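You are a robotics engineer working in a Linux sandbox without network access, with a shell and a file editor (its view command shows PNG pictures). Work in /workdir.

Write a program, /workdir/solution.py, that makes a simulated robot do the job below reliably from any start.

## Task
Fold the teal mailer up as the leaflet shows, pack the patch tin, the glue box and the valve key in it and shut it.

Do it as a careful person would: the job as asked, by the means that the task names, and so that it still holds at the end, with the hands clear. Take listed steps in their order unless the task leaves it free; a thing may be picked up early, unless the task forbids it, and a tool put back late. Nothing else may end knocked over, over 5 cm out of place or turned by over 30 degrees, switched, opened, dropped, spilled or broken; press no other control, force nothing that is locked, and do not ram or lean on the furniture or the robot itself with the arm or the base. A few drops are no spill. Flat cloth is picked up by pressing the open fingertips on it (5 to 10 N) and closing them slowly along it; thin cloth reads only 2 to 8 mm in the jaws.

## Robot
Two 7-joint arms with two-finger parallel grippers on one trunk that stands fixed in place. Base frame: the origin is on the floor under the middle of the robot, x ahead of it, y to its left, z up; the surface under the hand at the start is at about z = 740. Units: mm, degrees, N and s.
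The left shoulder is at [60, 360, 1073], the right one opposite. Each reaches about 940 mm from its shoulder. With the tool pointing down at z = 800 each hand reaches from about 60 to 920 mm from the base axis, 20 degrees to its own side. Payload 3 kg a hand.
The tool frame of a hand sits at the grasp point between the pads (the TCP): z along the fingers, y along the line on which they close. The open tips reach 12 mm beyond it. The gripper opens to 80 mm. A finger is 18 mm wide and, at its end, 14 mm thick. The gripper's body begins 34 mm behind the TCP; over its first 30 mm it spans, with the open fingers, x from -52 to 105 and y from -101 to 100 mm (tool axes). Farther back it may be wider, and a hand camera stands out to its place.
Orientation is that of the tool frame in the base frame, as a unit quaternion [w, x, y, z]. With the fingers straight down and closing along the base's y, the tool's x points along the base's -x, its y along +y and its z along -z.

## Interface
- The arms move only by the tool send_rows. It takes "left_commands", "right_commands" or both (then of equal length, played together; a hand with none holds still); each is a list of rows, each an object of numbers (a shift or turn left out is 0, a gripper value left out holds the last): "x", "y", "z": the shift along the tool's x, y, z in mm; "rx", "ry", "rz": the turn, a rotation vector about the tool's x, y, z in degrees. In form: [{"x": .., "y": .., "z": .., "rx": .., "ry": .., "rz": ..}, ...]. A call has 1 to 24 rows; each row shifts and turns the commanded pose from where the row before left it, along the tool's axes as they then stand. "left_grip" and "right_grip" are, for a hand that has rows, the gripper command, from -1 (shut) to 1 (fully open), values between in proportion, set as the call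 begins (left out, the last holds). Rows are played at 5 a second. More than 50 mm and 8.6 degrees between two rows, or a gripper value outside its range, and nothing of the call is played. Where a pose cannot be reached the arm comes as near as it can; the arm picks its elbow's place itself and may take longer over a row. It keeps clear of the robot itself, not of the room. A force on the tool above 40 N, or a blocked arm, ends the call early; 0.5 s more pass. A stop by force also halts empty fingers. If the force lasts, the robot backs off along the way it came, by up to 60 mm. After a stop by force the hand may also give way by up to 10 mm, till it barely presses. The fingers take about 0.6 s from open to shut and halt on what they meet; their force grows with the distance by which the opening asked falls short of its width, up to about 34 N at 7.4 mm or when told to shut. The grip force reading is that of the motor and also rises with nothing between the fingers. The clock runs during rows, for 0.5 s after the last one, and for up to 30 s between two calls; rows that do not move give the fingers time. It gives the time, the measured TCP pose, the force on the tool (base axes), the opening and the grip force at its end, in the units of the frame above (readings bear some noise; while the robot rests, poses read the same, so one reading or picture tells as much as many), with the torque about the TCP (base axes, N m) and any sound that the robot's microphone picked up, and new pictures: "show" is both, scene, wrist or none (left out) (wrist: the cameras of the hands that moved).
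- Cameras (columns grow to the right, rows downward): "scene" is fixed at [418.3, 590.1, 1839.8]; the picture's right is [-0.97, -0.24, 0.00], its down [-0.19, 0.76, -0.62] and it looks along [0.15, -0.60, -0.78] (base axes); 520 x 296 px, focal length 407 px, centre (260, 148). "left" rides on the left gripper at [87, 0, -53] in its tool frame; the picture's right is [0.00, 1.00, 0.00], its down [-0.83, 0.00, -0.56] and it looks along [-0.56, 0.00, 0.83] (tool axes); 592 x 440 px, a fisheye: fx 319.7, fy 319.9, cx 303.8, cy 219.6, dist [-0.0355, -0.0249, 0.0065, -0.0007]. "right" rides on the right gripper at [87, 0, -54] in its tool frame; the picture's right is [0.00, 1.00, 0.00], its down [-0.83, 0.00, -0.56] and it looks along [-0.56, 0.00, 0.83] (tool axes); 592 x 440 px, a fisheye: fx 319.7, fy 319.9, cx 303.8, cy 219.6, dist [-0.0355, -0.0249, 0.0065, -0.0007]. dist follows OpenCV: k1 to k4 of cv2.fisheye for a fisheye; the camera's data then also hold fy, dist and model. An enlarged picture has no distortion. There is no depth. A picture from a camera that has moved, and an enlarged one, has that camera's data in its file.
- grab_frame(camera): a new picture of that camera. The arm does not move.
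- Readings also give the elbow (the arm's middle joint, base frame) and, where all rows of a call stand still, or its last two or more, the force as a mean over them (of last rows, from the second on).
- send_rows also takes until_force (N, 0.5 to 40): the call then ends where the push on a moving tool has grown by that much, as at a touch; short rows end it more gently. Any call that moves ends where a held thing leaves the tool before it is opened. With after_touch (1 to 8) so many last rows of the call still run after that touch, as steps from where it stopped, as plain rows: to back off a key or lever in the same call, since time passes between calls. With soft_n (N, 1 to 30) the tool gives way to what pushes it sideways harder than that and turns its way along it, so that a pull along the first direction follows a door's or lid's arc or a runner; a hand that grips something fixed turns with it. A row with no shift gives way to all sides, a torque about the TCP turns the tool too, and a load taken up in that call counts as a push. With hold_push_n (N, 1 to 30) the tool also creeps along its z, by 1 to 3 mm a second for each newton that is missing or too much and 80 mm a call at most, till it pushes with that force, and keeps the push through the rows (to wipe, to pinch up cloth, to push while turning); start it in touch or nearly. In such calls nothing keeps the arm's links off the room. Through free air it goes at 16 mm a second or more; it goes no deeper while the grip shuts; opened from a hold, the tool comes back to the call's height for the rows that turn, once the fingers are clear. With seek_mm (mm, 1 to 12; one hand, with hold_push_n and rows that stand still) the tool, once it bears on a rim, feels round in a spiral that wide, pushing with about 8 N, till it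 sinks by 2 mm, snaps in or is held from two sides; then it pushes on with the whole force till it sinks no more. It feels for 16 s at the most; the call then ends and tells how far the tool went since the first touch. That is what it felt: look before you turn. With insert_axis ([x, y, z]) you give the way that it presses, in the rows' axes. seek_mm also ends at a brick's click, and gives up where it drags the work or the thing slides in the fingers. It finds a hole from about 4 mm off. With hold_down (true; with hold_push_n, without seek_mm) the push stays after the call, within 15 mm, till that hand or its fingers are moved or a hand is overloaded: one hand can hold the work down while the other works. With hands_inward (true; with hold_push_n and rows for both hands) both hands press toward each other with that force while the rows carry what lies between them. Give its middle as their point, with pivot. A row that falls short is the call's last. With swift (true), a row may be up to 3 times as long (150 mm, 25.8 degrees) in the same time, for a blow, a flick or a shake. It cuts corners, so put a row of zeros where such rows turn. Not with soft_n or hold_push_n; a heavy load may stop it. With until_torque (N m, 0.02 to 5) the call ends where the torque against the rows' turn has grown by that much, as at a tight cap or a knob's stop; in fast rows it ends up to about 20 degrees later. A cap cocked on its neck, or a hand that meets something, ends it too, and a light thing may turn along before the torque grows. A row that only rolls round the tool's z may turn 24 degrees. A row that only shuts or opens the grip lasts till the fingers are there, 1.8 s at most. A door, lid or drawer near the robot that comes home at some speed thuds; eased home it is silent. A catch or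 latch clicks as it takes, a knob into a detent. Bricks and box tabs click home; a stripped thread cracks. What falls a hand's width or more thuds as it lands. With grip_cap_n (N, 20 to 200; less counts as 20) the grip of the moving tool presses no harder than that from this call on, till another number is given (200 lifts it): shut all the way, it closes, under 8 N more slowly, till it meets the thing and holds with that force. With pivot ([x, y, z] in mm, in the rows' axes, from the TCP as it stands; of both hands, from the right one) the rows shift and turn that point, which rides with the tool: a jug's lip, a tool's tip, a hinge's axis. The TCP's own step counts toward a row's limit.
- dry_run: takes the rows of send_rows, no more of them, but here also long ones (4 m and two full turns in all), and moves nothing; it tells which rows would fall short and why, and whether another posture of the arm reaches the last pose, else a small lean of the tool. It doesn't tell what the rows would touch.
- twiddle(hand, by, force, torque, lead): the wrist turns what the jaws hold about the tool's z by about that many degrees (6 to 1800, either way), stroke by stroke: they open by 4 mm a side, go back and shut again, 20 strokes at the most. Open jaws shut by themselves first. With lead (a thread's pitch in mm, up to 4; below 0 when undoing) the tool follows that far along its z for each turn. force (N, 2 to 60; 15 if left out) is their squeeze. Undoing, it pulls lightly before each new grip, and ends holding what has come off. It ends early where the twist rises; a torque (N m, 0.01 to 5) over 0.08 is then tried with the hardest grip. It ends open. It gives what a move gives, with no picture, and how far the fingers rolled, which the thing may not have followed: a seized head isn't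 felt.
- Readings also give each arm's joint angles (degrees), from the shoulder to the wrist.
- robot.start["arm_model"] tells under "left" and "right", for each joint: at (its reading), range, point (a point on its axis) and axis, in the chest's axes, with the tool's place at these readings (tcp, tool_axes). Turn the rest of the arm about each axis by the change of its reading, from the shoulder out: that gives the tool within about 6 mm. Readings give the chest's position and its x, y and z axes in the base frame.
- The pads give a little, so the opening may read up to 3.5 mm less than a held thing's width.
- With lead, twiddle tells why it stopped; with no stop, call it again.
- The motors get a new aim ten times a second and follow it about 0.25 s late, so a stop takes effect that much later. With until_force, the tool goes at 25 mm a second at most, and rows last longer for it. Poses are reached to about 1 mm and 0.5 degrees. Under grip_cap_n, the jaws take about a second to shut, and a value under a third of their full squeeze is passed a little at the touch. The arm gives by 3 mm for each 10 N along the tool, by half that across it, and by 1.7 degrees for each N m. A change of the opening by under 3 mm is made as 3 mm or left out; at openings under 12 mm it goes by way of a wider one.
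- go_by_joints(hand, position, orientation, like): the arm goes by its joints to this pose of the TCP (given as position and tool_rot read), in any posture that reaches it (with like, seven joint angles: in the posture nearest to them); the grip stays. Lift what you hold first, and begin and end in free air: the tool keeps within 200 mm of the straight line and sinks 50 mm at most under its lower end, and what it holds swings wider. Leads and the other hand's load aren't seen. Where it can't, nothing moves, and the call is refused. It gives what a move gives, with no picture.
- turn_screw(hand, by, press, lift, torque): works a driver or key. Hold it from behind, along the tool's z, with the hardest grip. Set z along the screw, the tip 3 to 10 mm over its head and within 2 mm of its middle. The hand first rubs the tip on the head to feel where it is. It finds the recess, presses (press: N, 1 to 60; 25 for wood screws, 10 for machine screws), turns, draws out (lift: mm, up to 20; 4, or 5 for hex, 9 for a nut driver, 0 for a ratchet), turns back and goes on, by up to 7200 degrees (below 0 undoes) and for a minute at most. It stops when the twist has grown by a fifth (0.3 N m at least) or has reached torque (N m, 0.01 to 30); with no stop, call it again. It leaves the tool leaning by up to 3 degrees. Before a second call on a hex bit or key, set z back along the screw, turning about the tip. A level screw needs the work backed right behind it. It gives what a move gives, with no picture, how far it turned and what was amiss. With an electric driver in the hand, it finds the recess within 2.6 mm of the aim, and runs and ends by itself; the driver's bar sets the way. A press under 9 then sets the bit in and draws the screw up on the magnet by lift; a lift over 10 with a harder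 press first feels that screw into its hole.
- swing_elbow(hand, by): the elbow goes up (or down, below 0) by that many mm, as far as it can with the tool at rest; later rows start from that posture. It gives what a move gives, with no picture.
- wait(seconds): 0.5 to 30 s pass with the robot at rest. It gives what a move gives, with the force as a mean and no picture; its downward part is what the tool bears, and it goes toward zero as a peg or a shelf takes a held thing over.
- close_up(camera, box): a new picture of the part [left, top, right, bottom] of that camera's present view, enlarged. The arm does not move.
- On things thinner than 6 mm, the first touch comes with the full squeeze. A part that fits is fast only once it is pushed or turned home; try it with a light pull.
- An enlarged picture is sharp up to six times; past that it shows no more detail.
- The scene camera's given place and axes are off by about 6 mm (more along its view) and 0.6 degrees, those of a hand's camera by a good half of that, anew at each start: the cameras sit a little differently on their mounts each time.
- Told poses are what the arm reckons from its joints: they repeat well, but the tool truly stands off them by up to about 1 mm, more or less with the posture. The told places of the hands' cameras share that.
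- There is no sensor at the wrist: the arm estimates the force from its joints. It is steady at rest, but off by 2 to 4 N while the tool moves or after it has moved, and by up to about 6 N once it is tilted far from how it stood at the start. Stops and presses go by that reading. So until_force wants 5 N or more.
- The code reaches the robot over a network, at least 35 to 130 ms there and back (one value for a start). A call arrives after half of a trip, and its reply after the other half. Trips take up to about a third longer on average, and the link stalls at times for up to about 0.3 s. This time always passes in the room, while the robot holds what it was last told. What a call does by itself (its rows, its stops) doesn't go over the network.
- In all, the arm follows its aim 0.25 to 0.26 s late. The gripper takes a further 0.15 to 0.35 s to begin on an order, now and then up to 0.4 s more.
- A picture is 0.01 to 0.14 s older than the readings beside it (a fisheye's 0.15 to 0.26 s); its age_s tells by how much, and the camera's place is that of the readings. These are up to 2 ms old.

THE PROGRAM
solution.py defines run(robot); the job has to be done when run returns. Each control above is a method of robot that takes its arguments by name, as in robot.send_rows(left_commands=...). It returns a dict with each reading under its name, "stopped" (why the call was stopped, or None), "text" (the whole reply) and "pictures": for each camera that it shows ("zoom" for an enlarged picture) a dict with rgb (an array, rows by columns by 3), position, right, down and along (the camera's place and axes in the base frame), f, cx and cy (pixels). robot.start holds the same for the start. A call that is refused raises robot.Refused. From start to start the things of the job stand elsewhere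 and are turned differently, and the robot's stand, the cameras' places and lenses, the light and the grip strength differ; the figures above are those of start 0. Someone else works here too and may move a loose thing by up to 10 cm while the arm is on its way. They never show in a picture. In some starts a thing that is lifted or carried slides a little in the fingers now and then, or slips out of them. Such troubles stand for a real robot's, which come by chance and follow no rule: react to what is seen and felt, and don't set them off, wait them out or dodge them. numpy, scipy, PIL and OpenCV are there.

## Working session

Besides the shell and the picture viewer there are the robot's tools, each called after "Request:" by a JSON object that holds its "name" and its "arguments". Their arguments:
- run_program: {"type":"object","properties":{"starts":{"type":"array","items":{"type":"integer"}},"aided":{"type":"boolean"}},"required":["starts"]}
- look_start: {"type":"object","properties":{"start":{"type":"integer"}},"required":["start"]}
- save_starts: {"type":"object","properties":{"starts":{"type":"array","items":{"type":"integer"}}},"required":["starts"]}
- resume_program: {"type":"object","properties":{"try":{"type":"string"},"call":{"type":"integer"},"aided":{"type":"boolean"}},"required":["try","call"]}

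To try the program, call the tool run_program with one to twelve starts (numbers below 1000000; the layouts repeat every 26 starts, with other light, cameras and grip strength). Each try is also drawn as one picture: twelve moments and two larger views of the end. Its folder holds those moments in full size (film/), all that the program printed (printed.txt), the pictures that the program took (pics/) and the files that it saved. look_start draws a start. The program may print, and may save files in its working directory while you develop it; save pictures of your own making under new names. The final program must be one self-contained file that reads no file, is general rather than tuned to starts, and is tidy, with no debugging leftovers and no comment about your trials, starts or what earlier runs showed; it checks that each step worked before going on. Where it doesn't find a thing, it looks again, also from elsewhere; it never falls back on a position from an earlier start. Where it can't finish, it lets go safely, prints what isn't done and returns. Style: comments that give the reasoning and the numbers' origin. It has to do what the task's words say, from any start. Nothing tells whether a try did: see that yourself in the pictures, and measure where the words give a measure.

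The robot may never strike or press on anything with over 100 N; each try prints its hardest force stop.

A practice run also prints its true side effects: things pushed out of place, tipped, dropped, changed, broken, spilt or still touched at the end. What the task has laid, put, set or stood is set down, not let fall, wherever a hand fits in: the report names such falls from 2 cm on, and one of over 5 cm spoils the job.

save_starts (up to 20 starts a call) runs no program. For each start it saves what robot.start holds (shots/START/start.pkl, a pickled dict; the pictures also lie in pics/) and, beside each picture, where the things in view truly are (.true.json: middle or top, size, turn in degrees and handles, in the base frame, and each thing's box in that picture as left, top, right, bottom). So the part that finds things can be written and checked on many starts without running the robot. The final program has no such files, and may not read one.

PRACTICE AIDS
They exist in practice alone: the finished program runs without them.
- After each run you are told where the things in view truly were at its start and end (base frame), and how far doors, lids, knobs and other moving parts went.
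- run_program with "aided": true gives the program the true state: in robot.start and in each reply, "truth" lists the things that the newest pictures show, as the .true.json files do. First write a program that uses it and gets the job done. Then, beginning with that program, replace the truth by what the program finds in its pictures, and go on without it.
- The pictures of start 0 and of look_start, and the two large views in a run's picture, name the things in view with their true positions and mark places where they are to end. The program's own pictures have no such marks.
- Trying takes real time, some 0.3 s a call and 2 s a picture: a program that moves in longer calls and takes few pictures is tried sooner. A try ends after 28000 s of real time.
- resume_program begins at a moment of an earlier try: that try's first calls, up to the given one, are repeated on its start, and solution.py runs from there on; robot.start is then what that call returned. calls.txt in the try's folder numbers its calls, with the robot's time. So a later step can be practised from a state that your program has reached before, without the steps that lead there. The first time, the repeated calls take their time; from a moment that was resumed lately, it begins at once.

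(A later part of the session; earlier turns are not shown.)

```bash
cd /workdir && cat src/d_things.py src/e_arms.py src/f_poses.py
```

```text
def find_edge(views):
    """The table's near edge: where it crosses y = 0, and the yaw of its inward normal."""
    plan = Plan((200, 700), (-400, 400), 2)
    wood = plan.votes(views, [view.wood for view in views], 0)
    x, y = np.moveaxis(plan.points, -1, 0)
    best = (0.0, 0, 0)
    for yaw in np.arange(-10, 10.1, 0.5):
        strip = np.int32((x + y * np.tan(np.radians(yaw))) / plan.cell).ravel()
        share = np.bincount(strip, wood.ravel()) / np.maximum(np.bincount(strip), 1)
        rise = np.convolve(share, [1, 1, 1, -1, -1, -1], 'same') / 3
        best = max(best, (rise.max(), np.argmax(rise) * plan.cell, yaw))
    return best[1:] if best[0] > 0.3 else None


def rectangle(u_low, u_high, v_low, v_high):
    return [(u_low, v_low), (u_high, v_low), (u_high, v_high), (u_low, v_high)]


def ring(u, radius, corners):
    return [(u + radius * sind(angle), radius * cosd(angle)) for angle in range(0, 360, 360 // corners)]


HEIGHT = 16.0  # of all three things


class Thing:
    """One of the three things to pack: convex parts, as seen from above."""

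    def __init__(self, name, parts, levels, length, width, slot):
        self.name, self.parts, self.length = name, parts, length
        self.levels = levels  # the heights between which it shows its colour
        self.width = width  # where the fingers take it
        self.slot = slot  # its v in the mailer

    def colour(self, view):
        red, green, blue = np.moveaxis(cv2.GaussianBlur(view.colour, (0, 0), 0.7), -1, 0)
        if self.name == 'patch tin':  # a blue lid
            return (blue > 1.65 * green) & (red < 0.85 * green) & (blue > 0.3)
        if self.name == 'glue box':  # yellow all round
            return (blue < 0.72 * green) & (red < 1.2 * green) & (red > 0.8 * green) & (green > 0.2)
        # Dark grey; its sides take the hue of the table, but are darker than any shadow on it.
        return ~view.teal & (red < 1.2 * green) & (green < np.where(blue > 1.12 * green, 0.62, 0.3))

    def find(self, views, xs, ys, lift=0.0):
        """Its (x, y, yaw) within these bounds, lying so high over the table, or None."""
        plan, level = Plan(xs, ys, 2), np.mean(self.levels) + lift
        figure = plan.votes(views, [self.colour(view) for view in views], level)
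        ground = plan.votes(views, [view.wood | view.teal for view in views], level)
        yaws = range(0, 360, 10) if self.length > self.width else [0]
        score, *place = plan.match(figure, ground, self.parts, yaws, 25)
        return self.refine(views, place, lift) if score > 0.35 else None

    def silhouette(self, view, place, lift):
        mask = np.zeros(view.lit.shape, np.uint8)
        for part in self.parts:
            corners = [(u, v, TABLE + lift + z) for u, v in part for z in self.levels]
            pixels = view.project(corners @ turn(Z, place[2]).T + (*place[:2], 0))
            cv2.fillConvexPoly(mask, cv2.convexHull(np.int32(pixels * 16)), 1, shift=4)
        return mask

    def refine(self, views, place, lift):
        """Shifts and turns the solid until its silhouette lies in the middle of its colour."""
        weights = [cv2.GaussianBlur(np.float32(1.0 * self.colour(view) - (view.wood | view.teal)),
                                    (0, 0), 1.5) for view in views]

        def merit(trial):
            return sum(np.sum(weight, where=self.silhouette(view, trial, lift) > 0)
                       for view, weight in zip(views, weights))

        place = vec(*place)
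        for step in (2, 1, 0.5):
            for way in turn(Z, place[2]).T[:3 if self.length > self.width else 2]:
                place = max((place + step * k * way for k in (0, 1, -1, 2, -2, 3, -3)), key=merit)
        return tuple(place)


# They lie side by side, the long ones along u. The slots leave the fingers, 24 mm thick at the
# walls' top, clear of the side walls, and leave room for the lid's wings.
THINGS = (
    Thing('glue box', [rectangle(-45, 45, -12, 12)], (0, HEIGHT), 90, 24, 37),
    Thing('valve key', [rectangle(-41, 18, -6, 6), ring(28, 14, 6)], (0, HEIGHT), 82, 12, -44),
    Thing('patch tin', [ring(0, 23, 18)], (HEIGHT,), 50, 50, -6),
)


# ---------------------------------------------------------------------------------------------
# The arms
# ---------------------------------------------------------------------------------------------

TIP, FINGER_X, FINGER_Y = 12.2, 8.8, 14.0  # a fingertip: its end, half its width, its thickness
DOWN = np.diag([-1.0, 1, -1])  # fingers down, closing along v, the camera towards the robot
BACK, LEFT, FRONT, RIGHT = 0, 90, 180, -90
MIRROR = np.diag([1.0, -1, 1])


def tool(spin, side=0, lean=0):
    """Fingers down, spun about the vertical; then the hand is leant to a side (an azimuth)."""
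    return turn(vec(-sind(side), cosd(side), 0), lean) @ turn(Z, spin) @ DOWN


def upright(axes):
    """These axes with the lean taken out."""
    across = np.cross(axes[:, 2], -Z)
    return turn(across / (np.linalg.norm(across) + 1e-9), np.degrees(np.arccos(np.clip(-axes[2, 2], -1, 1)))) @ axes


def reach_with(offset, point, axes):
    """The pose with these axes that puts the tool's point at offset on the given point."""
    return vec(*point) - axes @ vec(*offset), axes


def fingertip(axes, ys):
    """The corners of the end of the finger that lies between these y, from the TCP."""
    return np.array([(x, y, TIP) for x in (-FINGER_X, FINGER_X) for y in ys]) @ axes.T


def touching(point, normal, axes, corners, gap=0.0):
    """The pose in which the foremost of the corners stands gap before the face at point.

    The normal points into the face. A soft maximum lets the touch pass smoothly from corner to
    corner as the face turns."""
    depth = corners @ normal
    weight = np.exp((depth - depth.max()) / 3)
    contact = weight @ corners / weight.sum()
    return point - contact - normal * (gap + depth.max() - contact @ normal), axes


def row_by_row(starts, paths, step, swing):
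    """Fills in the hands' paths, in step with each other, to rows of at most step mm and swing°."""
    rows, last = {hand: [] for hand in paths}, dict(starts)
    for index in range(max(len(path) for path in paths.values())):
        goals = {hand: path[min(index, len(path) - 1)] for hand, path in paths.items()}
        moves = {hand: (goal[0] - last[hand][0],
                        Rotation.from_matrix(last[hand][1].T @ goal[1]).as_rotvec(degrees=True))
                 for hand, goal in goals.items()}
        count = max(1, int(np.ceil(max(max(np.linalg.norm(shift) / step, np.linalg.norm(spin) / swing)
                                       for shift, spin in moves.values()) - 1e-6)))
        for hand, (shift, spin) in moves.items():
            position, axes = last[hand]
            rows[hand] += [(position + shift * part,
                            axes @ Rotation.from_rotvec(spin * part, degrees=True).as_matrix())
                           for part in np.arange(1, count + 1) / count]
        last.update(goals)
    return rows


class Arms:
    """Plays paths, given in the base frame, and keeps track of where the hands were told to be."""

    def __init__(self, robot):
        self.robot, self.reply = robot, robot.start
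        self.models = robot.start['arm_model']
        self.aims = {hand: self.measured(hand) for hand in HANDS}
        self.pressing = {}  # the aim of a hand that holds the mailer down
        self.carrying = False
        self.clicks = 0

    def measured(self, hand):
        w, x, y, z = self.reply[f'{hand}_tool_rot']
        return vec(*self.reply[f'{hand}_position']), Rotation.from_quat([x, y, z, w]).as_matrix()

    def commands(self, hand, poses):
        rows = []
        for pose in poses:
            position, axes = self.aims[hand]
            spin = Rotation.from_matrix(axes.T @ pose[1]).as_rotvec(degrees=True)
            values = np.r_[(pose[0] - position) @ axes, spin].round(4).tolist()
            rows.append(dict(zip(('x', 'y', 'z', 'rx', 'ry', 'rz'), values)))
            self.aims[hand] = pose
        return rows

    def play(self, paths, grips, step=40.0, swing=8.0, still=0, retries=1, **options):
        """Gives False if it ended at a touch that was asked for. Grips are openings in mm."""
        rows = row_by_row(self.aims, paths, step, swing)
        rows = {hand: path + path[-1:] * still for hand, path in rows.items()}
        options.update({f'{hand}_grip': opening / 40 - 1 for hand, opening in grips.items()})
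        false_alarms = 0
        while any(rows.values()):
            self.reply = self.robot.send_rows(
                **{f'{hand}_commands': self.commands(hand, path[:24]) for hand, path in rows.items()},
                **options)
            text = self.reply['text']
            self.clicks += 'click' in text
            short = [max(map(float, pair)) for pair in re.findall(r'by ([\d.]+) mm and ([\d.]+)', text)]
            if short or self.reply['stopped']:
                self.aims.update({hand: self.measured(hand) for hand in HANDS
                                  if self.reply['stopped'] or f'{hand} hand out of reach' in text})
            if not self.reply['stopped'] and max(short, default=0) < 5:  # mm or degrees
                rest = {hand: path[24:] for hand, path in rows.items()}
                rows = row_by_row(self.aims, rest, step, swing) if short else rest
                continue
            row = re.search(r'stopped in row (\d+)', text)
            if 'as much as was asked' in text:
                return False
            if 'held thing left' in text and not self.carrying and false_alarms < 5:
                false_alarms += 1  # a flap that slides off a finger reads like a dropped load
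            elif row and retries > 0 and 'passed its limit' in text:
                retries -= 1
            else:
                raise Trouble(self.reply['stopped'] or 'a pose is out of reach')
            # Go on from just before the stop. A stop also takes a holding hand's push away.
            rest = {hand: path[max(0, int(row[1]) - 2 if row else 0):] for hand, path in rows.items()}
            rest = {**{hand: [aim] for hand, aim in self.pressing.items()}, **rest}
            rows = row_by_row(self.aims, rest, min(step, 5) if self.pressing else step, swing)
        return True

    def posture(self, hand, axes):
        """Joint angles with the elbow up and the wrist bent the usual way, for these tool axes.

        Left to itself in a long turn, the arm may flip over and then miss later poses."""
        model, upper_arm = self.models[hand], [0, 10, 0, 135]

        def miss(wrist):
            rotation = np.eye(3)
            for axis, angle, zero in zip(model['axis'], [*upper_arm, *wrist], model['at']):
                rotation = rotation @ turn(axis, angle - zero)
            return (rotation @ np.array(model['tool_axes']).T - axes).ravel()

        low, high = np.array(model['range'], float)[4:].T
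        low[1] = 5
        fits = [least_squares(miss, (roll, 50, spin), bounds=(low, high), x_scale=50)
                for roll in (-100, 0, 100) for spin in (-100, 0, 100)]
        return upper_arm + min(fits, key=lambda fit: fit.cost).x.tolist()

    def by_joints(self, hand, pose, like=None):
        x, y, z, w = Rotation.from_matrix(pose[1]).as_quat().tolist()
        self.reply = self.robot.go_by_joints(hand=hand, position=pose[0].tolist(),
                                             orientation=[w, x, y, z],
                                             like=like or self.posture(hand, pose[1]))
        if self.reply['stopped']:
            self.aims = {name: self.measured(name) for name in HANDS}
            raise Trouble(self.reply['stopped'])
        self.aims[hand] = pose

    def wait(self, seconds):
        self.reply = self.robot.wait(seconds=seconds)


class Hand:
    """One hand, moved in a frame on the table.

    The steps are written for the mailer's right side; a mirrored frame makes them serve the left."""

    def __init__(self, arms, name, frame, mirrored=False):
        self.arms, self.name = arms, name
        self.flip = MIRROR if mirrored else np.eye(3)
        self.origin, self.yaw = vec(frame['x'], frame['y'], TABLE), frame['yaw']
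        self.axes = turn(Z, self.yaw) @ self.flip
        self.side = 1 if name == 'left' else -1  # of the robot

    def to_base(self, path):
        return [(self.origin + self.axes @ position, self.axes @ axes @ self.flip)
                for position, axes in ([path] if isinstance(path, tuple) else path)]

    def from_base(self, pose):
        return (pose[0] - self.origin) @ self.axes, self.axes.T @ pose[1] @ self.flip

    @property
    def aim(self):
        return self.from_base(self.arms.aims[self.name])

    @property
    def measured(self):
        return self.from_base(self.arms.measured(self.name))

    @property
    def opening(self):
        return self.arms.reply[f'{self.name}_grip_width']

    def go(self, path, grip=None, beside=None, **options):
        """Follows a pose or a list of poses; beside is another hand with a path to follow meanwhile."""
        paths = {hand.name: hand.to_base(way) for hand, way in [(self, path)] + [beside] * bool(beside)}
        return self.arms.play(paths, {} if grip is None else {self.name: grip}, **options)

    def shift(self, *shift, **options):
        return self.go(shifted(self.aim, *shift), **options)

    def grip(self, opening, rows=2, **options):
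        self.go(self.aim, opening, still=rows, **options)

    def turning_place(self):
        """Beside the mailer, where the 200 mm wide body can swing round; not close to the shoulder."""
        x, y, _ = self.origin
        return (vec(max(x - 30, 490), y + 290 * self.side, TABLE + 230) - self.origin) @ self.axes

    def withdraw(self, axes=None, grip=None):
        """Goes out to the side and up, and there turns the hand to the given axes."""
        (x, y, z), present = self.arms.aims[self.name][0], self.aim[1]
        y += self.side * max(215 - self.side * (y - self.origin[1]), 0)
        clear = (vec(max(x, 420), y, max(z, TABLE + 110)) - self.origin) @ self.axes
        if np.linalg.norm(self.aim[0] - self.turning_place()) > 40:
            try:
                self.go([(clear, present), (self.turning_place(), upright(present))], grip, step=45,
                        retries=0)
            except Trouble:
                # A leaning hand may fall short of the place; it only has to be clear of the mailer.
                if abs(self.aim[0][1]) < 170 or self.aim[0][2] < 100:
                    raise
        if axes is not None:
            self.arms.by_joints(self.name, self.to_base((self.turning_place(), axes))[0])

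    def come_to(self, pose, grip):
        self.withdraw(pose[1])
        self.go(pose, grip, step=45)

    def press(self, point, offset, axes, depth, start=8.0):
        """Holds the card down at point with the tool's point at offset, aimed depth into it.

        The arm is a spring of about 2.3 N/mm. It lands slowly, or the knock would stop it."""
        heights = [*np.arange(start - 3, 1.5, -3), 1, 0, 0, -1, -3, *np.linspace(-5, -depth, 3)]
        self.go(reach_with(offset, vec(*point) + start * Z, axes), step=15)
        self.go([reach_with(offset, vec(*point) + max(height, -depth) * Z, axes) for height in heights],
                still=1, retries=2)
        self.arms.pressing[self.name] = self.arms.aims[self.name]
        if self.measured[0][2] - self.aim[0][2] < depth - 3:
            raise Trouble('the fingers found nothing to hold down')

    def lift(self, height):
        self.arms.pressing.pop(self.name, None)
        self.shift(0, 0, 16, step=6)
        self.shift(0, 0, height - 16)


# ---------------------------------------------------------------------------------------------
# Where the fingers go. The right hand works on the right side, the left hand holds.
# ---------------------------------------------------------------------------------------------

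SHUT = (-FINGER_Y, FINGER_Y)  # the y that the two shut fingers span
UPRIGHT = {'back wall': 90}
LID_HINGE = vec(WALL_U, 0, LID_CREASE - WALL_U + CARD / 2)  # with the back wall upright
LATCHED = {'outer wall': 89.5, 'wall top': 83, 'inner wall': 96, 'front ear': 89.5, 'back ear': 89.5}


# A thing is taken a little before its middle, by a hand that leans to the robot: both keep the
# hand's back off the open lid. The hand's body is longer than the mailer is wide and rests 42 mm over
# the fingertips, so in the mailer they stop 21 mm up, with the thing 12 mm over the floor panel.
GRASP = reach_with((0, 0, TIP), (-4, 0, 6), tool(0, FRONT, 10))
CARRY_HEIGHT, DROP_HEIGHT = 76.0, 15.0


def looking_pose():
    """The camera looks down on the mailer at 48° from 330 mm, from the side and a little in front.

    From there both upright lid and flat flaps are in the picture, and clear of the fingers."""
    eye = vec(0, 0, 70) + 330 * vec(-cosd(48) * cosd(70), -cosd(48) * sind(70), sind(48))
    return reach_with((87, 0, -53), eye, tool(70, -110, 16))


# At the front edge the right hand leans to its own shoulder, where its wrist can only bend far
# enough with the elbow swung out. Both hands stand askew, which keeps their wrists apart.
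ASKEW = 30
ELBOW_OUT = [-48, 65, 82, 158, -122, 65, 95]


def under_front(hinge_u, length, angle, gap=0.0, grab=15.0):
    """Shut fingers, leaning over the table's edge, carry the front edge round a crease at hinge_u.

    At first the edge rides on the fingers' corner, grab from their end; later their end pushes."""
    axes, hinge = tool(ASKEW, FRONT + ASKEW, 35), vec(hinge_u, -45, CARD / 2)
    along, below = vec(-cosd(angle), 0, sind(angle)), vec(-sind(angle), 0, -cosd(angle))
    under = hinge + length * along + (CARD / 2 + gap) * below
    if angle > 55:
        return reach_with((-FINGER_X, -FINGER_Y, TIP), under - grab * along, axes)
    return reach_with((-FINGER_X, -FINGER_Y, TIP - grab), under, axes)


def under_lid(angle, gap=0.0):
    """Shut fingers from the right carry the side edge of the tuck, and with it the back wall."""
    side = np.interp(angle, (20, 50), (RIGHT - 15, RIGHT))  # far out, the wrist has to stay nearer
    axes, grab = tool(side, side, 45), np.interp(angle, (60, 100), (15, 22))
    corners = np.array([(x, y, z) for y in SHUT for x, z in
                        ((FINGER_X, TIP - grab), (FINGER_X, TIP), (-FINGER_X, TIP))]) @ axes.T
    below = vec(sind(angle), 0, -cosd(angle))
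    position = vec(WALL_U, -71.5, CARD / 2) + 176 * vec(cosd(angle), 0, sind(angle))
    position[1] -= (axes @ vec(FINGER_X, 0, TIP - grab))[1]
    return position + below * (CARD / 2 + gap - (corners @ below).min()), axes


def at_ear(ear, wall, angle, axes, ys, height, lever, gap):
    """The finger between ys, its end at this height, touches the ear's outer face at lever."""
    sign = 1 if ear == 'right back ear' else -1
    point, panel = panel_point(ear, {ear: angle, PANELS[ear][0]: wall}, sign * WALL_U,
                               -EAR_CREASE - lever, 0)
    ends = fingertip(axes, ys)
    lowest = ends[:, 2].min()
    # A leaning finger may touch the ear's top edge, 50 mm up, before its end touches the face.
    higher = ends + np.outer((lowest + 50 - height - ends[:, 2]) / axes[2, 2], axes[:, 2])
    position, _ = touching(point, panel[:, 2], axes, np.vstack([ends, higher]), gap)
    up = sign * panel[:, 0]
    return position + up * (height - lowest - position[2]) / up[2], axes


def at_front_ear(angle, gap=0.0):
    return at_ear('right front ear', 88, angle, tool(0, RIGHT, 12), SHUT, 22, 28, gap)


def at_back_ear(wall, angle, opening, gap=0.0):
    """The hand leans away from the lid, and turns with the ear so that only a fingertip touches."""
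    if opening:
        side, ys = np.interp(angle, (0, 100), (-96, -135)), (-opening / 2 - FINGER_Y, -opening / 2)
    else:
        side, ys = np.interp(angle, (40, 120), (-115, -150)), SHUT
    wall += 0 if gap else 8 * cosd(angle)  # nothing holds the back wall, so it gives way a little
    return at_ear('right back ear', wall, angle, tool(side + 180, side, 27), ys, 28,
                  np.interp(angle, (20, 80), (37, 33)), gap)


def astride_front_wall(angle, up=0.0):
    pose = reach_with((0, 0, TIP), (-WALL_U, 56, 37 + up), tool(-90, LEFT, 30))
    return swung(pose, vec(-WALL_U, 0, CARD / 2), turn(Y, angle - 90))


def astride_lid(wall, lid, roll=0.0):
    """The left hand takes the lid from its side, across the tuck's crease; it can roll the mailer."""
    point, _ = panel_point('lid', {'back wall': wall, 'lid': lid}, TUCK_CREASE - 6, 54)
    pose = reach_with((0, 0, TIP), point, turn(Y, 90 - wall - lid) @ tool(-90, LEFT, 55))
    return swung(pose, vec(0, WALL_V, 0), turn(X, -roll))


def under_flap(angle):
    """Shut fingers from the right carry the side flap by its end."""
    axes, length = tool(-90, RIGHT, 45), FLAP_END - WALL_V
    along, below = vec(0, -cosd(angle), sind(angle)), vec(0, -sind(angle), -cosd(angle))
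    end = vec(-42, -WALL_V, CARD / 2) + length * along + CARD / 2 * below
    if angle > 45:
        return reach_with((FINGER_X, 0, TIP), end - 18 * along, axes)
    return reach_with((FINGER_X, 0, TIP - 18), end, axes)


ROLL_OPENING = 46.0


def rolling(outer, rolled, gap=0.0):
    """The inner finger raises the side flap and rolls it over; the other ends up outside the wall."""
    axes, top = tool(0, RIGHT, 8), min(0.6 * rolled, 65)  # the wall's top takes most of the roll first
    angles = {'right outer wall': outer, 'right wall top': top, 'right inner wall': rolled - top}
    if outer < 82:
        end, panel = panel_point('right inner wall', angles, -8, -FLAP_END, -gap)
        return reach_with((0, ROLL_OPENING / 2 + FINGER_Y, TIP - 18.5), end, axes)
    point, panel = panel_point('right inner wall', angles, -8, -ROLL_CREASE - 36, 0)
    corners = np.array([(0, ROLL_OPENING / 2 + y, TIP) for y in (0, FINGER_Y)]) @ axes.T
    return touching(point, panel[:, 2], axes, corners, gap)


def astride_side_wall():
    """The left hand takes the finished left wall from the front, clear of the lid and its wings."""
    return reach_with((0, 0, TIP), (-20, 84.5, 41), tool(0, FRONT, 30))


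def astride_tuck(angle):
    point, _ = panel_point('tuck', {**UPRIGHT, 'tuck': angle}, TUCK_CREASE + 14, -57)
    return reach_with((0, 0, TIP), point, turn(Y, -angle) @ tool(90))


def on_tuck(angle, gap=0.0):
    """Shut fingers push the tuck down: by its end while that stands up, then on its face."""
    axes, angles = tool(90, RIGHT, 10), {**UPRIGHT, 'tuck': angle}
    if angle <= 90:
        end, _ = panel_point('tuck', angles, TUCK_END, -40, 0)
        return touching(end, -Z, axes, fingertip(axes, SHUT), gap + CARD / 2 * cosd(angle))
    point, panel = panel_point('tuck', angles, TUCK_CREASE + 37, -40, 0)
    return touching(point, panel[:, 2], axes, fingertip(axes, SHUT), gap)


WING_OPENING, WING_LEVER = 50.0, 36.0


def at_wing(angle, opening=WING_OPENING, gap=0.0):
    """The front finger pushes the wing round; the rear one comes to stand behind the lid."""
    axes = tool(-90, RIGHT, 72)
    point, panel = panel_point('right wing', {**UPRIGHT, 'right wing': angle}, LID_CREASE + 55,
                               -WING_CREASE - WING_LEVER, 0)
    front = -np.sign(axes[0, 1])
    finger = fingertip(axes, (front * opening / 2, front * (opening / 2 + FINGER_Y)))
    position, _ = touching(point, panel[:, 2], axes, finger, gap)
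    position[2] = point[2] - TIP * axes[2, 2]
    return position, axes


# The tuck, bent to 112°, clears the front wall by 6 mm as it goes in, and stays ahead of the wings.
# With the lid it then makes a roof, on which two fingertips 31 mm apart sit 24 mm from the ridge.
ROOF_ANGLE, ROOF_OPENING = 112.0, 31.0


def on_roof(lid, tuck=ROOF_ANGLE, gap=0.0):
    axes = tool(90, BACK, (180 - ROOF_ANGLE) / 2)
    point, panel = panel_point('tuck', {**UPRIGHT, 'tuck': tuck}, TUCK_CREASE + 24, 0, 0)
    front = -np.sign(axes[0, 1])
    finger = fingertip(axes, (front * ROOF_OPENING / 2, front * (ROOF_OPENING / 2 + FINGER_Y)))
    return swung(touching(point, panel[:, 2], axes, finger, gap), LID_HINGE, turn(Y, -lid))


def on_lid(angle, lean, opening):
    """The rear finger presses the lid near its front edge; the other stands before the mailer."""
    axes = tool(90, FRONT, lean)
    point, panel = panel_point('lid', {**UPRIGHT, 'lid': angle}, TUCK_CREASE - 23, 0, 0)
    rear = np.sign(axes[0, 1])
    finger = fingertip(axes, (rear * opening / 2, rear * (opening / 2 + FINGER_Y)))
    return touching(point, panel[:, 2], axes, finger)
```

```bash
cd /workdir && cat src/g_job.py | head -420
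```

```text
# ---------------------------------------------------------------------------------------------
# The job
# ---------------------------------------------------------------------------------------------

BASE = {'x': 0.0, 'y': 0.0, 'yaw': 0.0}  # the base frame, raised to the table top


def around(place, reach):
    return [(middle - reach, middle + reach) for middle in place[:2]]


def other(side):
    return HANDS[side == 'left']


def set_after(angle, share):
    """Folded card springs back: it keeps a share, about 0.55, of any bend beyond the first 10°."""
    return share * (angle - 10)


class Job:
    def __init__(self, robot):
        self.robot, self.arms = robot, Arms(robot)
        self.mounts = {camera: np.zeros(6) for camera in (*HANDS, 'scene')}
        self.woods = {}
        self.mailer = self.edge = None
        self.last_seen = None  # the mailer at the last look, and the pictures of that look
        self.pictures = []
        self.doubts = {}  # the hinges that were moved since the last look, and how far to search
        self.places = {}  # of the things on the table
        self.surveyed = []
        self.working = 'right'
        self.share = 0.55
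        self.latched = set()  # the side walls whose tab was heard to click

    def hand(self, name, frame=None):
        return Hand(self.arms, name, frame or self.mailer)

    def pair(self, side):
        """The working hand, which is that of this side, and the holding hand."""
        self.working = side
        return [Hand(self.arms, name, self.mailer, side == 'left') for name in (side, other(side))]

    # ----- Looking

    def view(self, camera):
        picture = self.robot.grab_frame(camera=camera)['pictures'][camera]
        try:
            self.woods[camera] = wood_colour(picture)
        except Trouble:
            if camera not in self.woods:
                raise
        return View(camera, picture, self.mounts[camera], self.woods[camera])

    def overview(self, x):
        """Pictures of the table from high up, with the cameras this far ahead."""
        left, right = (Hand(self.arms, name, BASE, name == 'left') for name in HANDS)
        for hand in (left, right):
            hand.go((vec(*hand.aim[0][:2], max(hand.aim[0][2], 260)), hand.aim[1]), 80)
            self.arms.by_joints(hand.name, hand.to_base((vec(x, -330, 300), tool(90)))[0])
        views = []
        for y in (-480, -170):
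            pose = vec(x, y, 300), tool(90)
            left.go(pose, beside=(right, pose), still=2)
            views += [self.view(name) for name in HANDS]
        pose = vec(x, -330, 300), tool(90)
        left.go(pose, beside=(right, pose))
        return views

    def survey(self):
        """Finds the blank, the table's edge and the things; the blank then calibrates the cameras."""
        for x in (560, 640, 480):
            self.surveyed += self.overview(x)
            self.mailer, self.edge = find_blank(self.surveyed), find_edge(self.surveyed)
            if self.mailer and self.edge:
                break
        else:
            raise Trouble('the blank or the edge of the table is not to be seen')
        # Seen with the hand spun different ways, a camera's offset parts from the blank's place.
        views = list(self.surveyed)
        middle = world_placements(self.mailer)['floor']
        over = {**BASE, **dict(zip('xy', middle[0] @ vec(75, 0, 0) + middle[1]))}
        for name in HANDS:
            hand = Hand(self.arms, name, over, name == 'left')
            for pose in (vec(-50, 0, 220), tool(0)), (vec(-40, 0, 200), tool(180, FRONT, 30)):
                hand.withdraw(pose[1])
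                hand.go(pose, still=2)
                views.append(self.view(name))
            hand.withdraw(looking_pose()[1])
        self.calibrate(views)
        self.last_seen = self.mailer
        for thing in THINGS:
            self.find(thing, self.surveyed)

    def calibrate(self, views):
        for _ in range(2):
            self.mailer, found = fine_fit(views, self.mailer, self.mailer,
                                          {'x': 20, 'y': 20, 'yaw': 10}, calibrate=True)
        if found < 0.6:
            raise Trouble('the blank is not the shape expected')

    def pictures_of_mailer(self, names):
        frame = {'x': max(self.mailer['x'], 460), 'y': self.mailer['y'], 'yaw': 0.0}  # within easy reach
        hands = [Hand(self.arms, name, frame, name == 'left') for name in names]
        pose = looking_pose()
        for hand in hands:
            hand.withdraw(pose[1], 80)
        first, second = hands[0], hands[-1]
        first.go(pose, 80, beside=(second, pose), step=45, still=2)
        views = [self.view(name) for name in names]
        pose = first.turning_place(), pose[1]
        first.go(pose, beside=(second, pose), step=45)
        return views

    def expect(self, angles, doubt=30):
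        """Notes where hinges should come to rest, for the next look to start from."""
        self.mailer = {**self.mailer, **angles}
        self.doubts.update(dict.fromkeys(angles, doubt))

    def look(self, names=HANDS):
        """Fits the model anew: the mailer's place, and above all the hinges that were moved."""
        self.pictures = self.pictures_of_mailer(names)
        self.fit(self.pictures)
        self.last_seen, self.doubts = self.mailer, {}

    def fit(self, views):
        """Starts from what is expected; if that fits badly, from the last look, then further afield."""
        # Hinges that no step touched still creep by a degree or two, and the lid's weight makes the
        # back wall sag. Those of a latched wall are fixed.
        creep = {**dict.fromkeys(PANELS, 1.5), 'floor': 0.3, 'back wall': 4}
        fixed = {f'{side} {name}': angle for side in self.latched for name, angle in LATCHED.items()}
        creep.update(dict.fromkeys(fixed, 0.3))
        place = {'x': 24, 'y': 24, 'yaw': 12}
        near = {**place, **self.doubts}
        far = {'x': 110, 'y': 110, 'yaw': 40, 'floor': 14, 'back wall': 30, 'front wall': 30,
               **{key: 2 * doubt for key, doubt in self.doubts.items()}}
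        best = None, -1.0
        for guess, doubts in ((self.mailer, near), (self.mailer, place), (self.last_seen, near),
                              (self.mailer, far)):
            guess = {**guess, **fixed}
            mailer, found = fine_fit(views, rough_fit(views, guess, doubts), guess, {**creep, **doubts})
            if found > best[1] + 0.04:
                best = mailer, found
            if found > 0.85:
                break
        self.mailer = best[0]
        return best[1]

    def find(self, thing, views):
        """Searches the pictures for the thing anywhere on the table within reach."""
        place = thing.find(views, (self.edge[0] - 20, self.edge[0] + 420), (-650, 550))
        self.places[thing.name] = place
        return place

    # ----- Steps, tried again while a look shows that they didn't work

    def ensure(self, what, done, step, *args, tries=3):
        for _ in range(tries):
            if done():
                return
            try:
                step(*args)
            except Trouble as trouble:
                print(f'{what}: {trouble}')
                self.let_go()
            self.look()
        if not done():
            raise Trouble(f'could not {what}')

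    def let_go(self):
        """Opens the hands a little and draws them back along their fingers, the holding one last."""
        self.arms.pressing, self.arms.carrying = {}, False
        for name in (self.working, other(self.working)):
            hand = self.hand(name, BASE)
            if hand.aim[0][2] < 200:
                try:
                    hand.grip(min(hand.opening + 22, 80), grip_cap_n=200)
                    hand.go(backed_off(hand.aim, 80), step=20, retries=2)
                except Trouble as trouble:
                    print(f'{name} hand: {trouble}')

    def on_table(self, depth, y=0.0):
        """The frame that lies square to the table's edge, so far behind it, before the robot."""
        x, yaw = self.edge
        return {'x': x + depth / cosd(yaw) - y * np.tan(np.radians(yaw)), 'y': y, 'yaw': yaw}

    def lies_at(self, goal, slack):
        return (abs(self.mailer['x'] - goal['x']) < slack and abs(self.mailer['y'] - goal['y']) < 20
                and abs(wrap(self.mailer['yaw'] - goal['yaw'])) < 4.5)

    def slide(self, goal):
        """Presses the open fingers on the floor panel and drags it; card slips, so they overshoot."""
        hand = self.hand('left')
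        shift = 1.1 * vec(goal['x'] - self.mailer['x'], goal['y'] - self.mailer['y'], 0) @ hand.axes
        spin = np.clip(1.3 * wrap(goal['yaw'] - self.mailer['yaw']), -70, 70)
        # The card turns only while it slides, by 1° in 8 mm; loops of 15 mm radius lengthen the way.
        loops = max(0, round((8 * abs(spin) - np.linalg.norm(shift)) / 94 + 0.2))
        walls_up = self.mailer['front wall'] > 30
        spot, start = vec(-8 * walls_up, 0, CARD), tool(0 if walls_up else -spin / 2)
        hand.come_to((spot + vec(0, 0, 110), start), 80)
        hand.press(spot, (0, 0, TIP), start, 4.5, start=17 if self.mailer['floor'] > 3 else 6)
        position = hand.aim[0]
        self.arms.pressing.clear()
        self.mailer = {**self.mailer, **goal, 'floor': 0.0}
        self.doubts.update(x=np.linalg.norm(shift) + 20, y=np.linalg.norm(shift) + 20, yaw=abs(spin) + 10)
        hand.go([(position + part * shift + 15 * (turn(Z, 360 * loops * part) @ X - X),
                  turn(Z, part * spin) @ start) for part in np.linspace(0, 1, 12 * loops + 2)[1:]],
                step=9, swing=3, still=1, retries=5)
        hand.go((hand.measured[0] + 8 * Z, hand.aim[1]), step=4)
        hand.lift(110)

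    def come_to_front(self, work):
        position, axes = under_front(-WALL_U, 57, 0)
        work.withdraw()
        self.arms.by_joints(work.name, work.to_base((position + vec(-20, -20, 150), axes))[0], ELBOW_OUT)
        work.grip(0, 1)

    def crease_lid_up(self):
        """Flat card gives a finger no purchase, except where it overhangs the table.

        So the back wall is held down and the floor lifted by the overhanging front. The crease keeps
        some 14°, which later lifts the lid's edge off the table."""
        work, hold = self.pair('right')
        holding, start = tool(-180, BACK, 8), under_front(WALL_U, 160, 0, 10)
        self.come_to_front(work)
        hold.come_to((vec(80, 0, 110), holding), 80)
        hold.press((85, 0, CARD), (FINGER_X, 0, TIP), holding, 9)
        self.expect({'floor': 14, 'back wall': 14}, 16)
        work.go([shifted(start, -18, 0, 60), shifted(start, -18, 0, 0)])
        work.go(start, step=10)
        work.go([under_front(WALL_U, 160, angle) for angle in range(0, 43, 3)], still=1)
        work.go([under_front(WALL_U, 160, angle) for angle in range(42, 5, -3)])
        work.shift(-22, 0, 0)
        work.shift(0, 0, 100)
        hold.lift(100)

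    def fold_front_wall(self):
        """Bends it as far as it goes, 160°, and holds it there: the crease sets further with time."""
        work, hold = self.pair('right')

        def under(angle, gap=0.0):
            return under_front(-WALL_U, 57, angle, gap, np.interp(angle, (100, 140), (15, 3)))

        holding, begin = tool(-160, BACK + 20, 12), max(self.mailer['front wall'] - 15, 0)
        self.come_to_front(work)
        hold.come_to((vec(36, 22, 110), holding), 64)
        hold.press((36, 22, CARD), (FINGER_X, 0, TIP), holding, 9, start=14)
        self.expect({'front wall': 88}, 40)
        self.expect({f'{side} front ear': -35 for side in HANDS})  # the table brushes them outward
        work.go([shifted(under(begin, 10), -18, 0, 60), shifted(under(begin, 10), -18, 0, 0)])
        work.go(under(begin, 10), step=10)
        work.go([under(angle) for angle in [*span(begin, 132, 8), *range(135, 163, 3)]], still=2)
        self.arms.wait(8)
        work.go([under(angle) for angle in range(156, 60, -8)])
        work.shift(-12, 0, 0)
        work.shift(0, 0, 90)
        hold.lift(110)

    def fold_back_wall(self):
        """Half way with the floor held down; then, with that hand moved out to the flap, to 145°."""
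        work, hold = self.pair('right')
        wall, on_flap = self.mailer['back wall'], tool(-90, LEFT, 12)
        start = under_lid(wall, 10)
        work.come_to((vec(start[0][0], -210, max(130, start[0][2])), start[1]), 0)
        self.expect({'back wall': 67, 'floor': 0}, 40)
        self.expect({'lid': 4}, 10)
        if wall < 28:
            hold.come_to((vec(-8, 0, 110), tool(0)), 80)
            hold.press((-8, 0, CARD), (0, 0, TIP), tool(0), 7, start=17)
            work.go(shifted(start, 0, -45, 0))
            work.go(start, step=15)
            work.go([under_lid(angle) for angle in [*span(wall + 5, 80, 5), *range(75, 29, -5)]])
            hold.lift(110)
            wall = 30
        else:
            work.go(shifted(start, 0, -45, 0))
            work.go(start, step=15)
        hold.come_to((vec(0, 195, 110), on_flap), 70)
        hold.press((0, 197, CARD), (FINGER_X, 0, TIP), on_flap, 9)
        work.go([under_lid(angle) for angle in span(wall + 5, 145, 5)], still=1)
        work.go([under_lid(angle) for angle in range(140, 54, -5)])
        work.shift(0, -90, 0)
        hold.lift(110)

    def fold_ears(self, side):
        """Bends both ears of a side in, far enough for them to stay."""
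        work, hold = self.pair(side)
        front, back = self.mailer['front wall'], self.mailer['back wall']
        front_ear, back_ear = self.mailer[f'{side} front ear'], self.mailer[f'{side} back ear']
        # The front ear swings just over the floor, so its wall has to be held upright.
        hold.come_to(shifted(astride_front_wall(front), -10, 20, 70), 40)
        hold.go([astride_front_wall(front, 35), astride_front_wall(front)], step=15)
        self.pinch(hold, CARD)
        hold.go(astride_front_wall(88, -1), swing=4, still=1)
        self.expect({f'{side} front ear': 88, f'{side} back ear': 77}, 40)

        if back_ear < 35:  # half way first, to make room for the hand at the front ear
            start = at_back_ear(back, 0, 50, 12)
            work.come_to(shifted(start, 0, -45, 70), 50)
            work.go([shifted(start, 0, -45, 0), start], step=20)
            work.go([at_back_ear(back, angle, 50) for angle in [*range(0, 101, 10), *range(90, 29, -10)]])
            work.shift(0, -45, 0)
            work.shift(0, 0, 90)

        start = at_front_ear(front_ear, 12)
        work.come_to(shifted(start, -5, -30, 80), 0)
        work.go([shifted(start, 0, 0, 60), start], step=25)
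        work.go([at_front_ear(angle) for angle in span(front_ear, 180, 10)], still=1)
        work.go([at_front_ear(angle) for angle in range(170, 79, -10)])
        work.shift(0, -15, 0)
        work.shift(0, -40, 70)

        start = at_back_ear(back, 48, 0, 8)
        work.go(shifted(start, 0, -45, 70))
        work.go([shifted(start, 5, -35, 0), start], step=20)
        work.go([at_back_ear(back, angle, 0) for angle in [*range(50, 151, 10), *range(140, 69, -10)]])
        work.shift(0, -30, 0)
        work.shift(-10, -40, 90)

        hold.go(astride_front_wall(front, -1), swing=4)
        hold.grip(40)
        hold.go(astride_front_wall(front, 45), step=20)
        hold.shift(0, 40, 50)

    @staticmethod
    def pinch(hand, thickness):
        hand.grip(0, 4)
        if not thickness - 2 < hand.opening < thickness + 2.5:
            raise Trouble(f'the {hand.name} hand holds {hand.opening} mm, not {thickness} mm')

    def fold_side_wall(self, side):
        """Raises the side flap and rolls it over the ears until its tab clicks into the floor.

        The other hand holds the lid. That keeps the back wall upright, so that its ear is low enough
        for the flap to pass, and it rolls the mailer to lift the flat flap off the table."""
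        _, hold = self.pair(side)
        back, lid = self.mailer['back wall'], self.mailer['lid']
        hold.come_to(backed_off(astride_lid(back, lid), 70), 60)
        hold.go(astride_lid(back, lid), step=15)
        self.pinch(hold, CARD)
        self.expect({'back wall': 89}, 20)
        hold.go([astride_lid(angle, lid) for angle in span(back, 89, 3)], still=1)
        if self.mailer[f'{side} outer wall'] < 20:
            self.raise_flap(side, lid)
            self.look([side])
        self.roll_flap(side)
        hold.grip(60)
        hold.go(backed_off(hold.aim, 80), step=25)

    def raise_flap(self, side, lid):
        work, hold = self.pair(side)
        start = reach_with((FINGER_X, 0, TIP), (-42, -185, 32), under_flap(0)[1])
        work.come_to(shifted(start, 0, -60, 80), 0)
        self.expect({f'{side} outer wall': 34})
        hold.go([astride_lid(89, lid, roll) for roll in span(0, 11, 1.5)], still=1)
        work.go(shifted(start, 0, -50, 0))
        work.go(start, step=15)
        work.go(under_flap(25), beside=(hold, astride_lid(89, lid)), step=6, still=1)
        work.go([under_flap(angle) for angle in [*range(30, 81, 5), *range(75, 29, -5)]])
        work.shift(0, -60, 0)
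        work.shift(0, 0, 80)

    def roll_flap(self, side):
        work, _ = self.pair(side)
        outer, clicks = min(self.mailer[f'{side} outer wall'], 80), self.arms.clicks
        start = rolling(outer, 0, 10)
        work.come_to(shifted(start, 0, -30, 70), ROLL_OPENING)
        work.go([shifted(start, 0, -30, 0), start], step=20)
        self.expect({f'{side} outer wall': 60, f'{side} wall top': 45, f'{side} inner wall': 50}, 45)
        work.go([rolling(angle, 0) for angle in span(outer, 90, 5)]
                + [rolling(91, rolled) for rolled in range(10, 151, 10)], still=1)
        clamp = reach_with((0, 0, TIP), (-8, -85, 24), tool(0))
        work.go(clamp, 24, step=3, still=1)
        for leans in ((14, 18, 22), (20, 26)):
            # Leaning the clamped wall inward levers its tab down into the slot.
            work.grip(0, 4)
            for lean in leans:
                if self.arms.clicks == clicks:
                    work.go((clamp[0] - 0.15 * lean * Z, turn(X, -lean) @ clamp[1]), swing=2, still=1)
            work.grip(36, 3)
            work.go(clamp, swing=5)
            if self.arms.clicks > clicks:
                self.latched.add(side)
                self.doubts = {f'{side} outer wall': 30, 'back wall': 20}
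                break
        work.shift(0, 0, 90)

    def side_is_done(self, side):
        return side in self.latched and self.mailer[f'{side} outer wall'] > 84

    def hold_side_wall(self, hold):
        hold.come_to(backed_off(astride_side_wall(), 75), 34)
        hold.go(astride_side_wall(), step=20)
        self.pinch(hold, 9.5)

    @staticmethod
    def leave_side_wall(hold):
        hold.grip(34)
        hold.go(backed_off(hold.aim, 75), step=25)
        hold.shift(0, 140, 20)

    def drag(self, goal):
        """Draws the tray over the table by the side wall that leads the way."""
        side = 'right' if goal['y'] > self.mailer['y'] else 'left'
        self.hold_side_wall(self.pair(side)[1])
        self.mailer = {**self.mailer, **goal}
        _, hold = self.pair(side)
        hold.go(astride_side_wall(), step=12, swing=3, still=1)
        self.leave_side_wall(hold)

    def fold_tuck(self):
        """Turns it in the fingers to 70°, so that it stays slanted, and then pushes it down."""
        work, hold = self.pair('right')
        tuck = self.mailer['tuck']
        self.hold_side_wall(hold)
        self.expect({'tuck': set_after(138, self.share)}, 40)
        if tuck < 25:
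            work.come_to(shifted(astride_tuck(0), 0, -100, 70), 40)
            work.go(shifted(astride_tuck(0), 0, 0, 60))
            work.go(astride_tuck(0), step=20)
```

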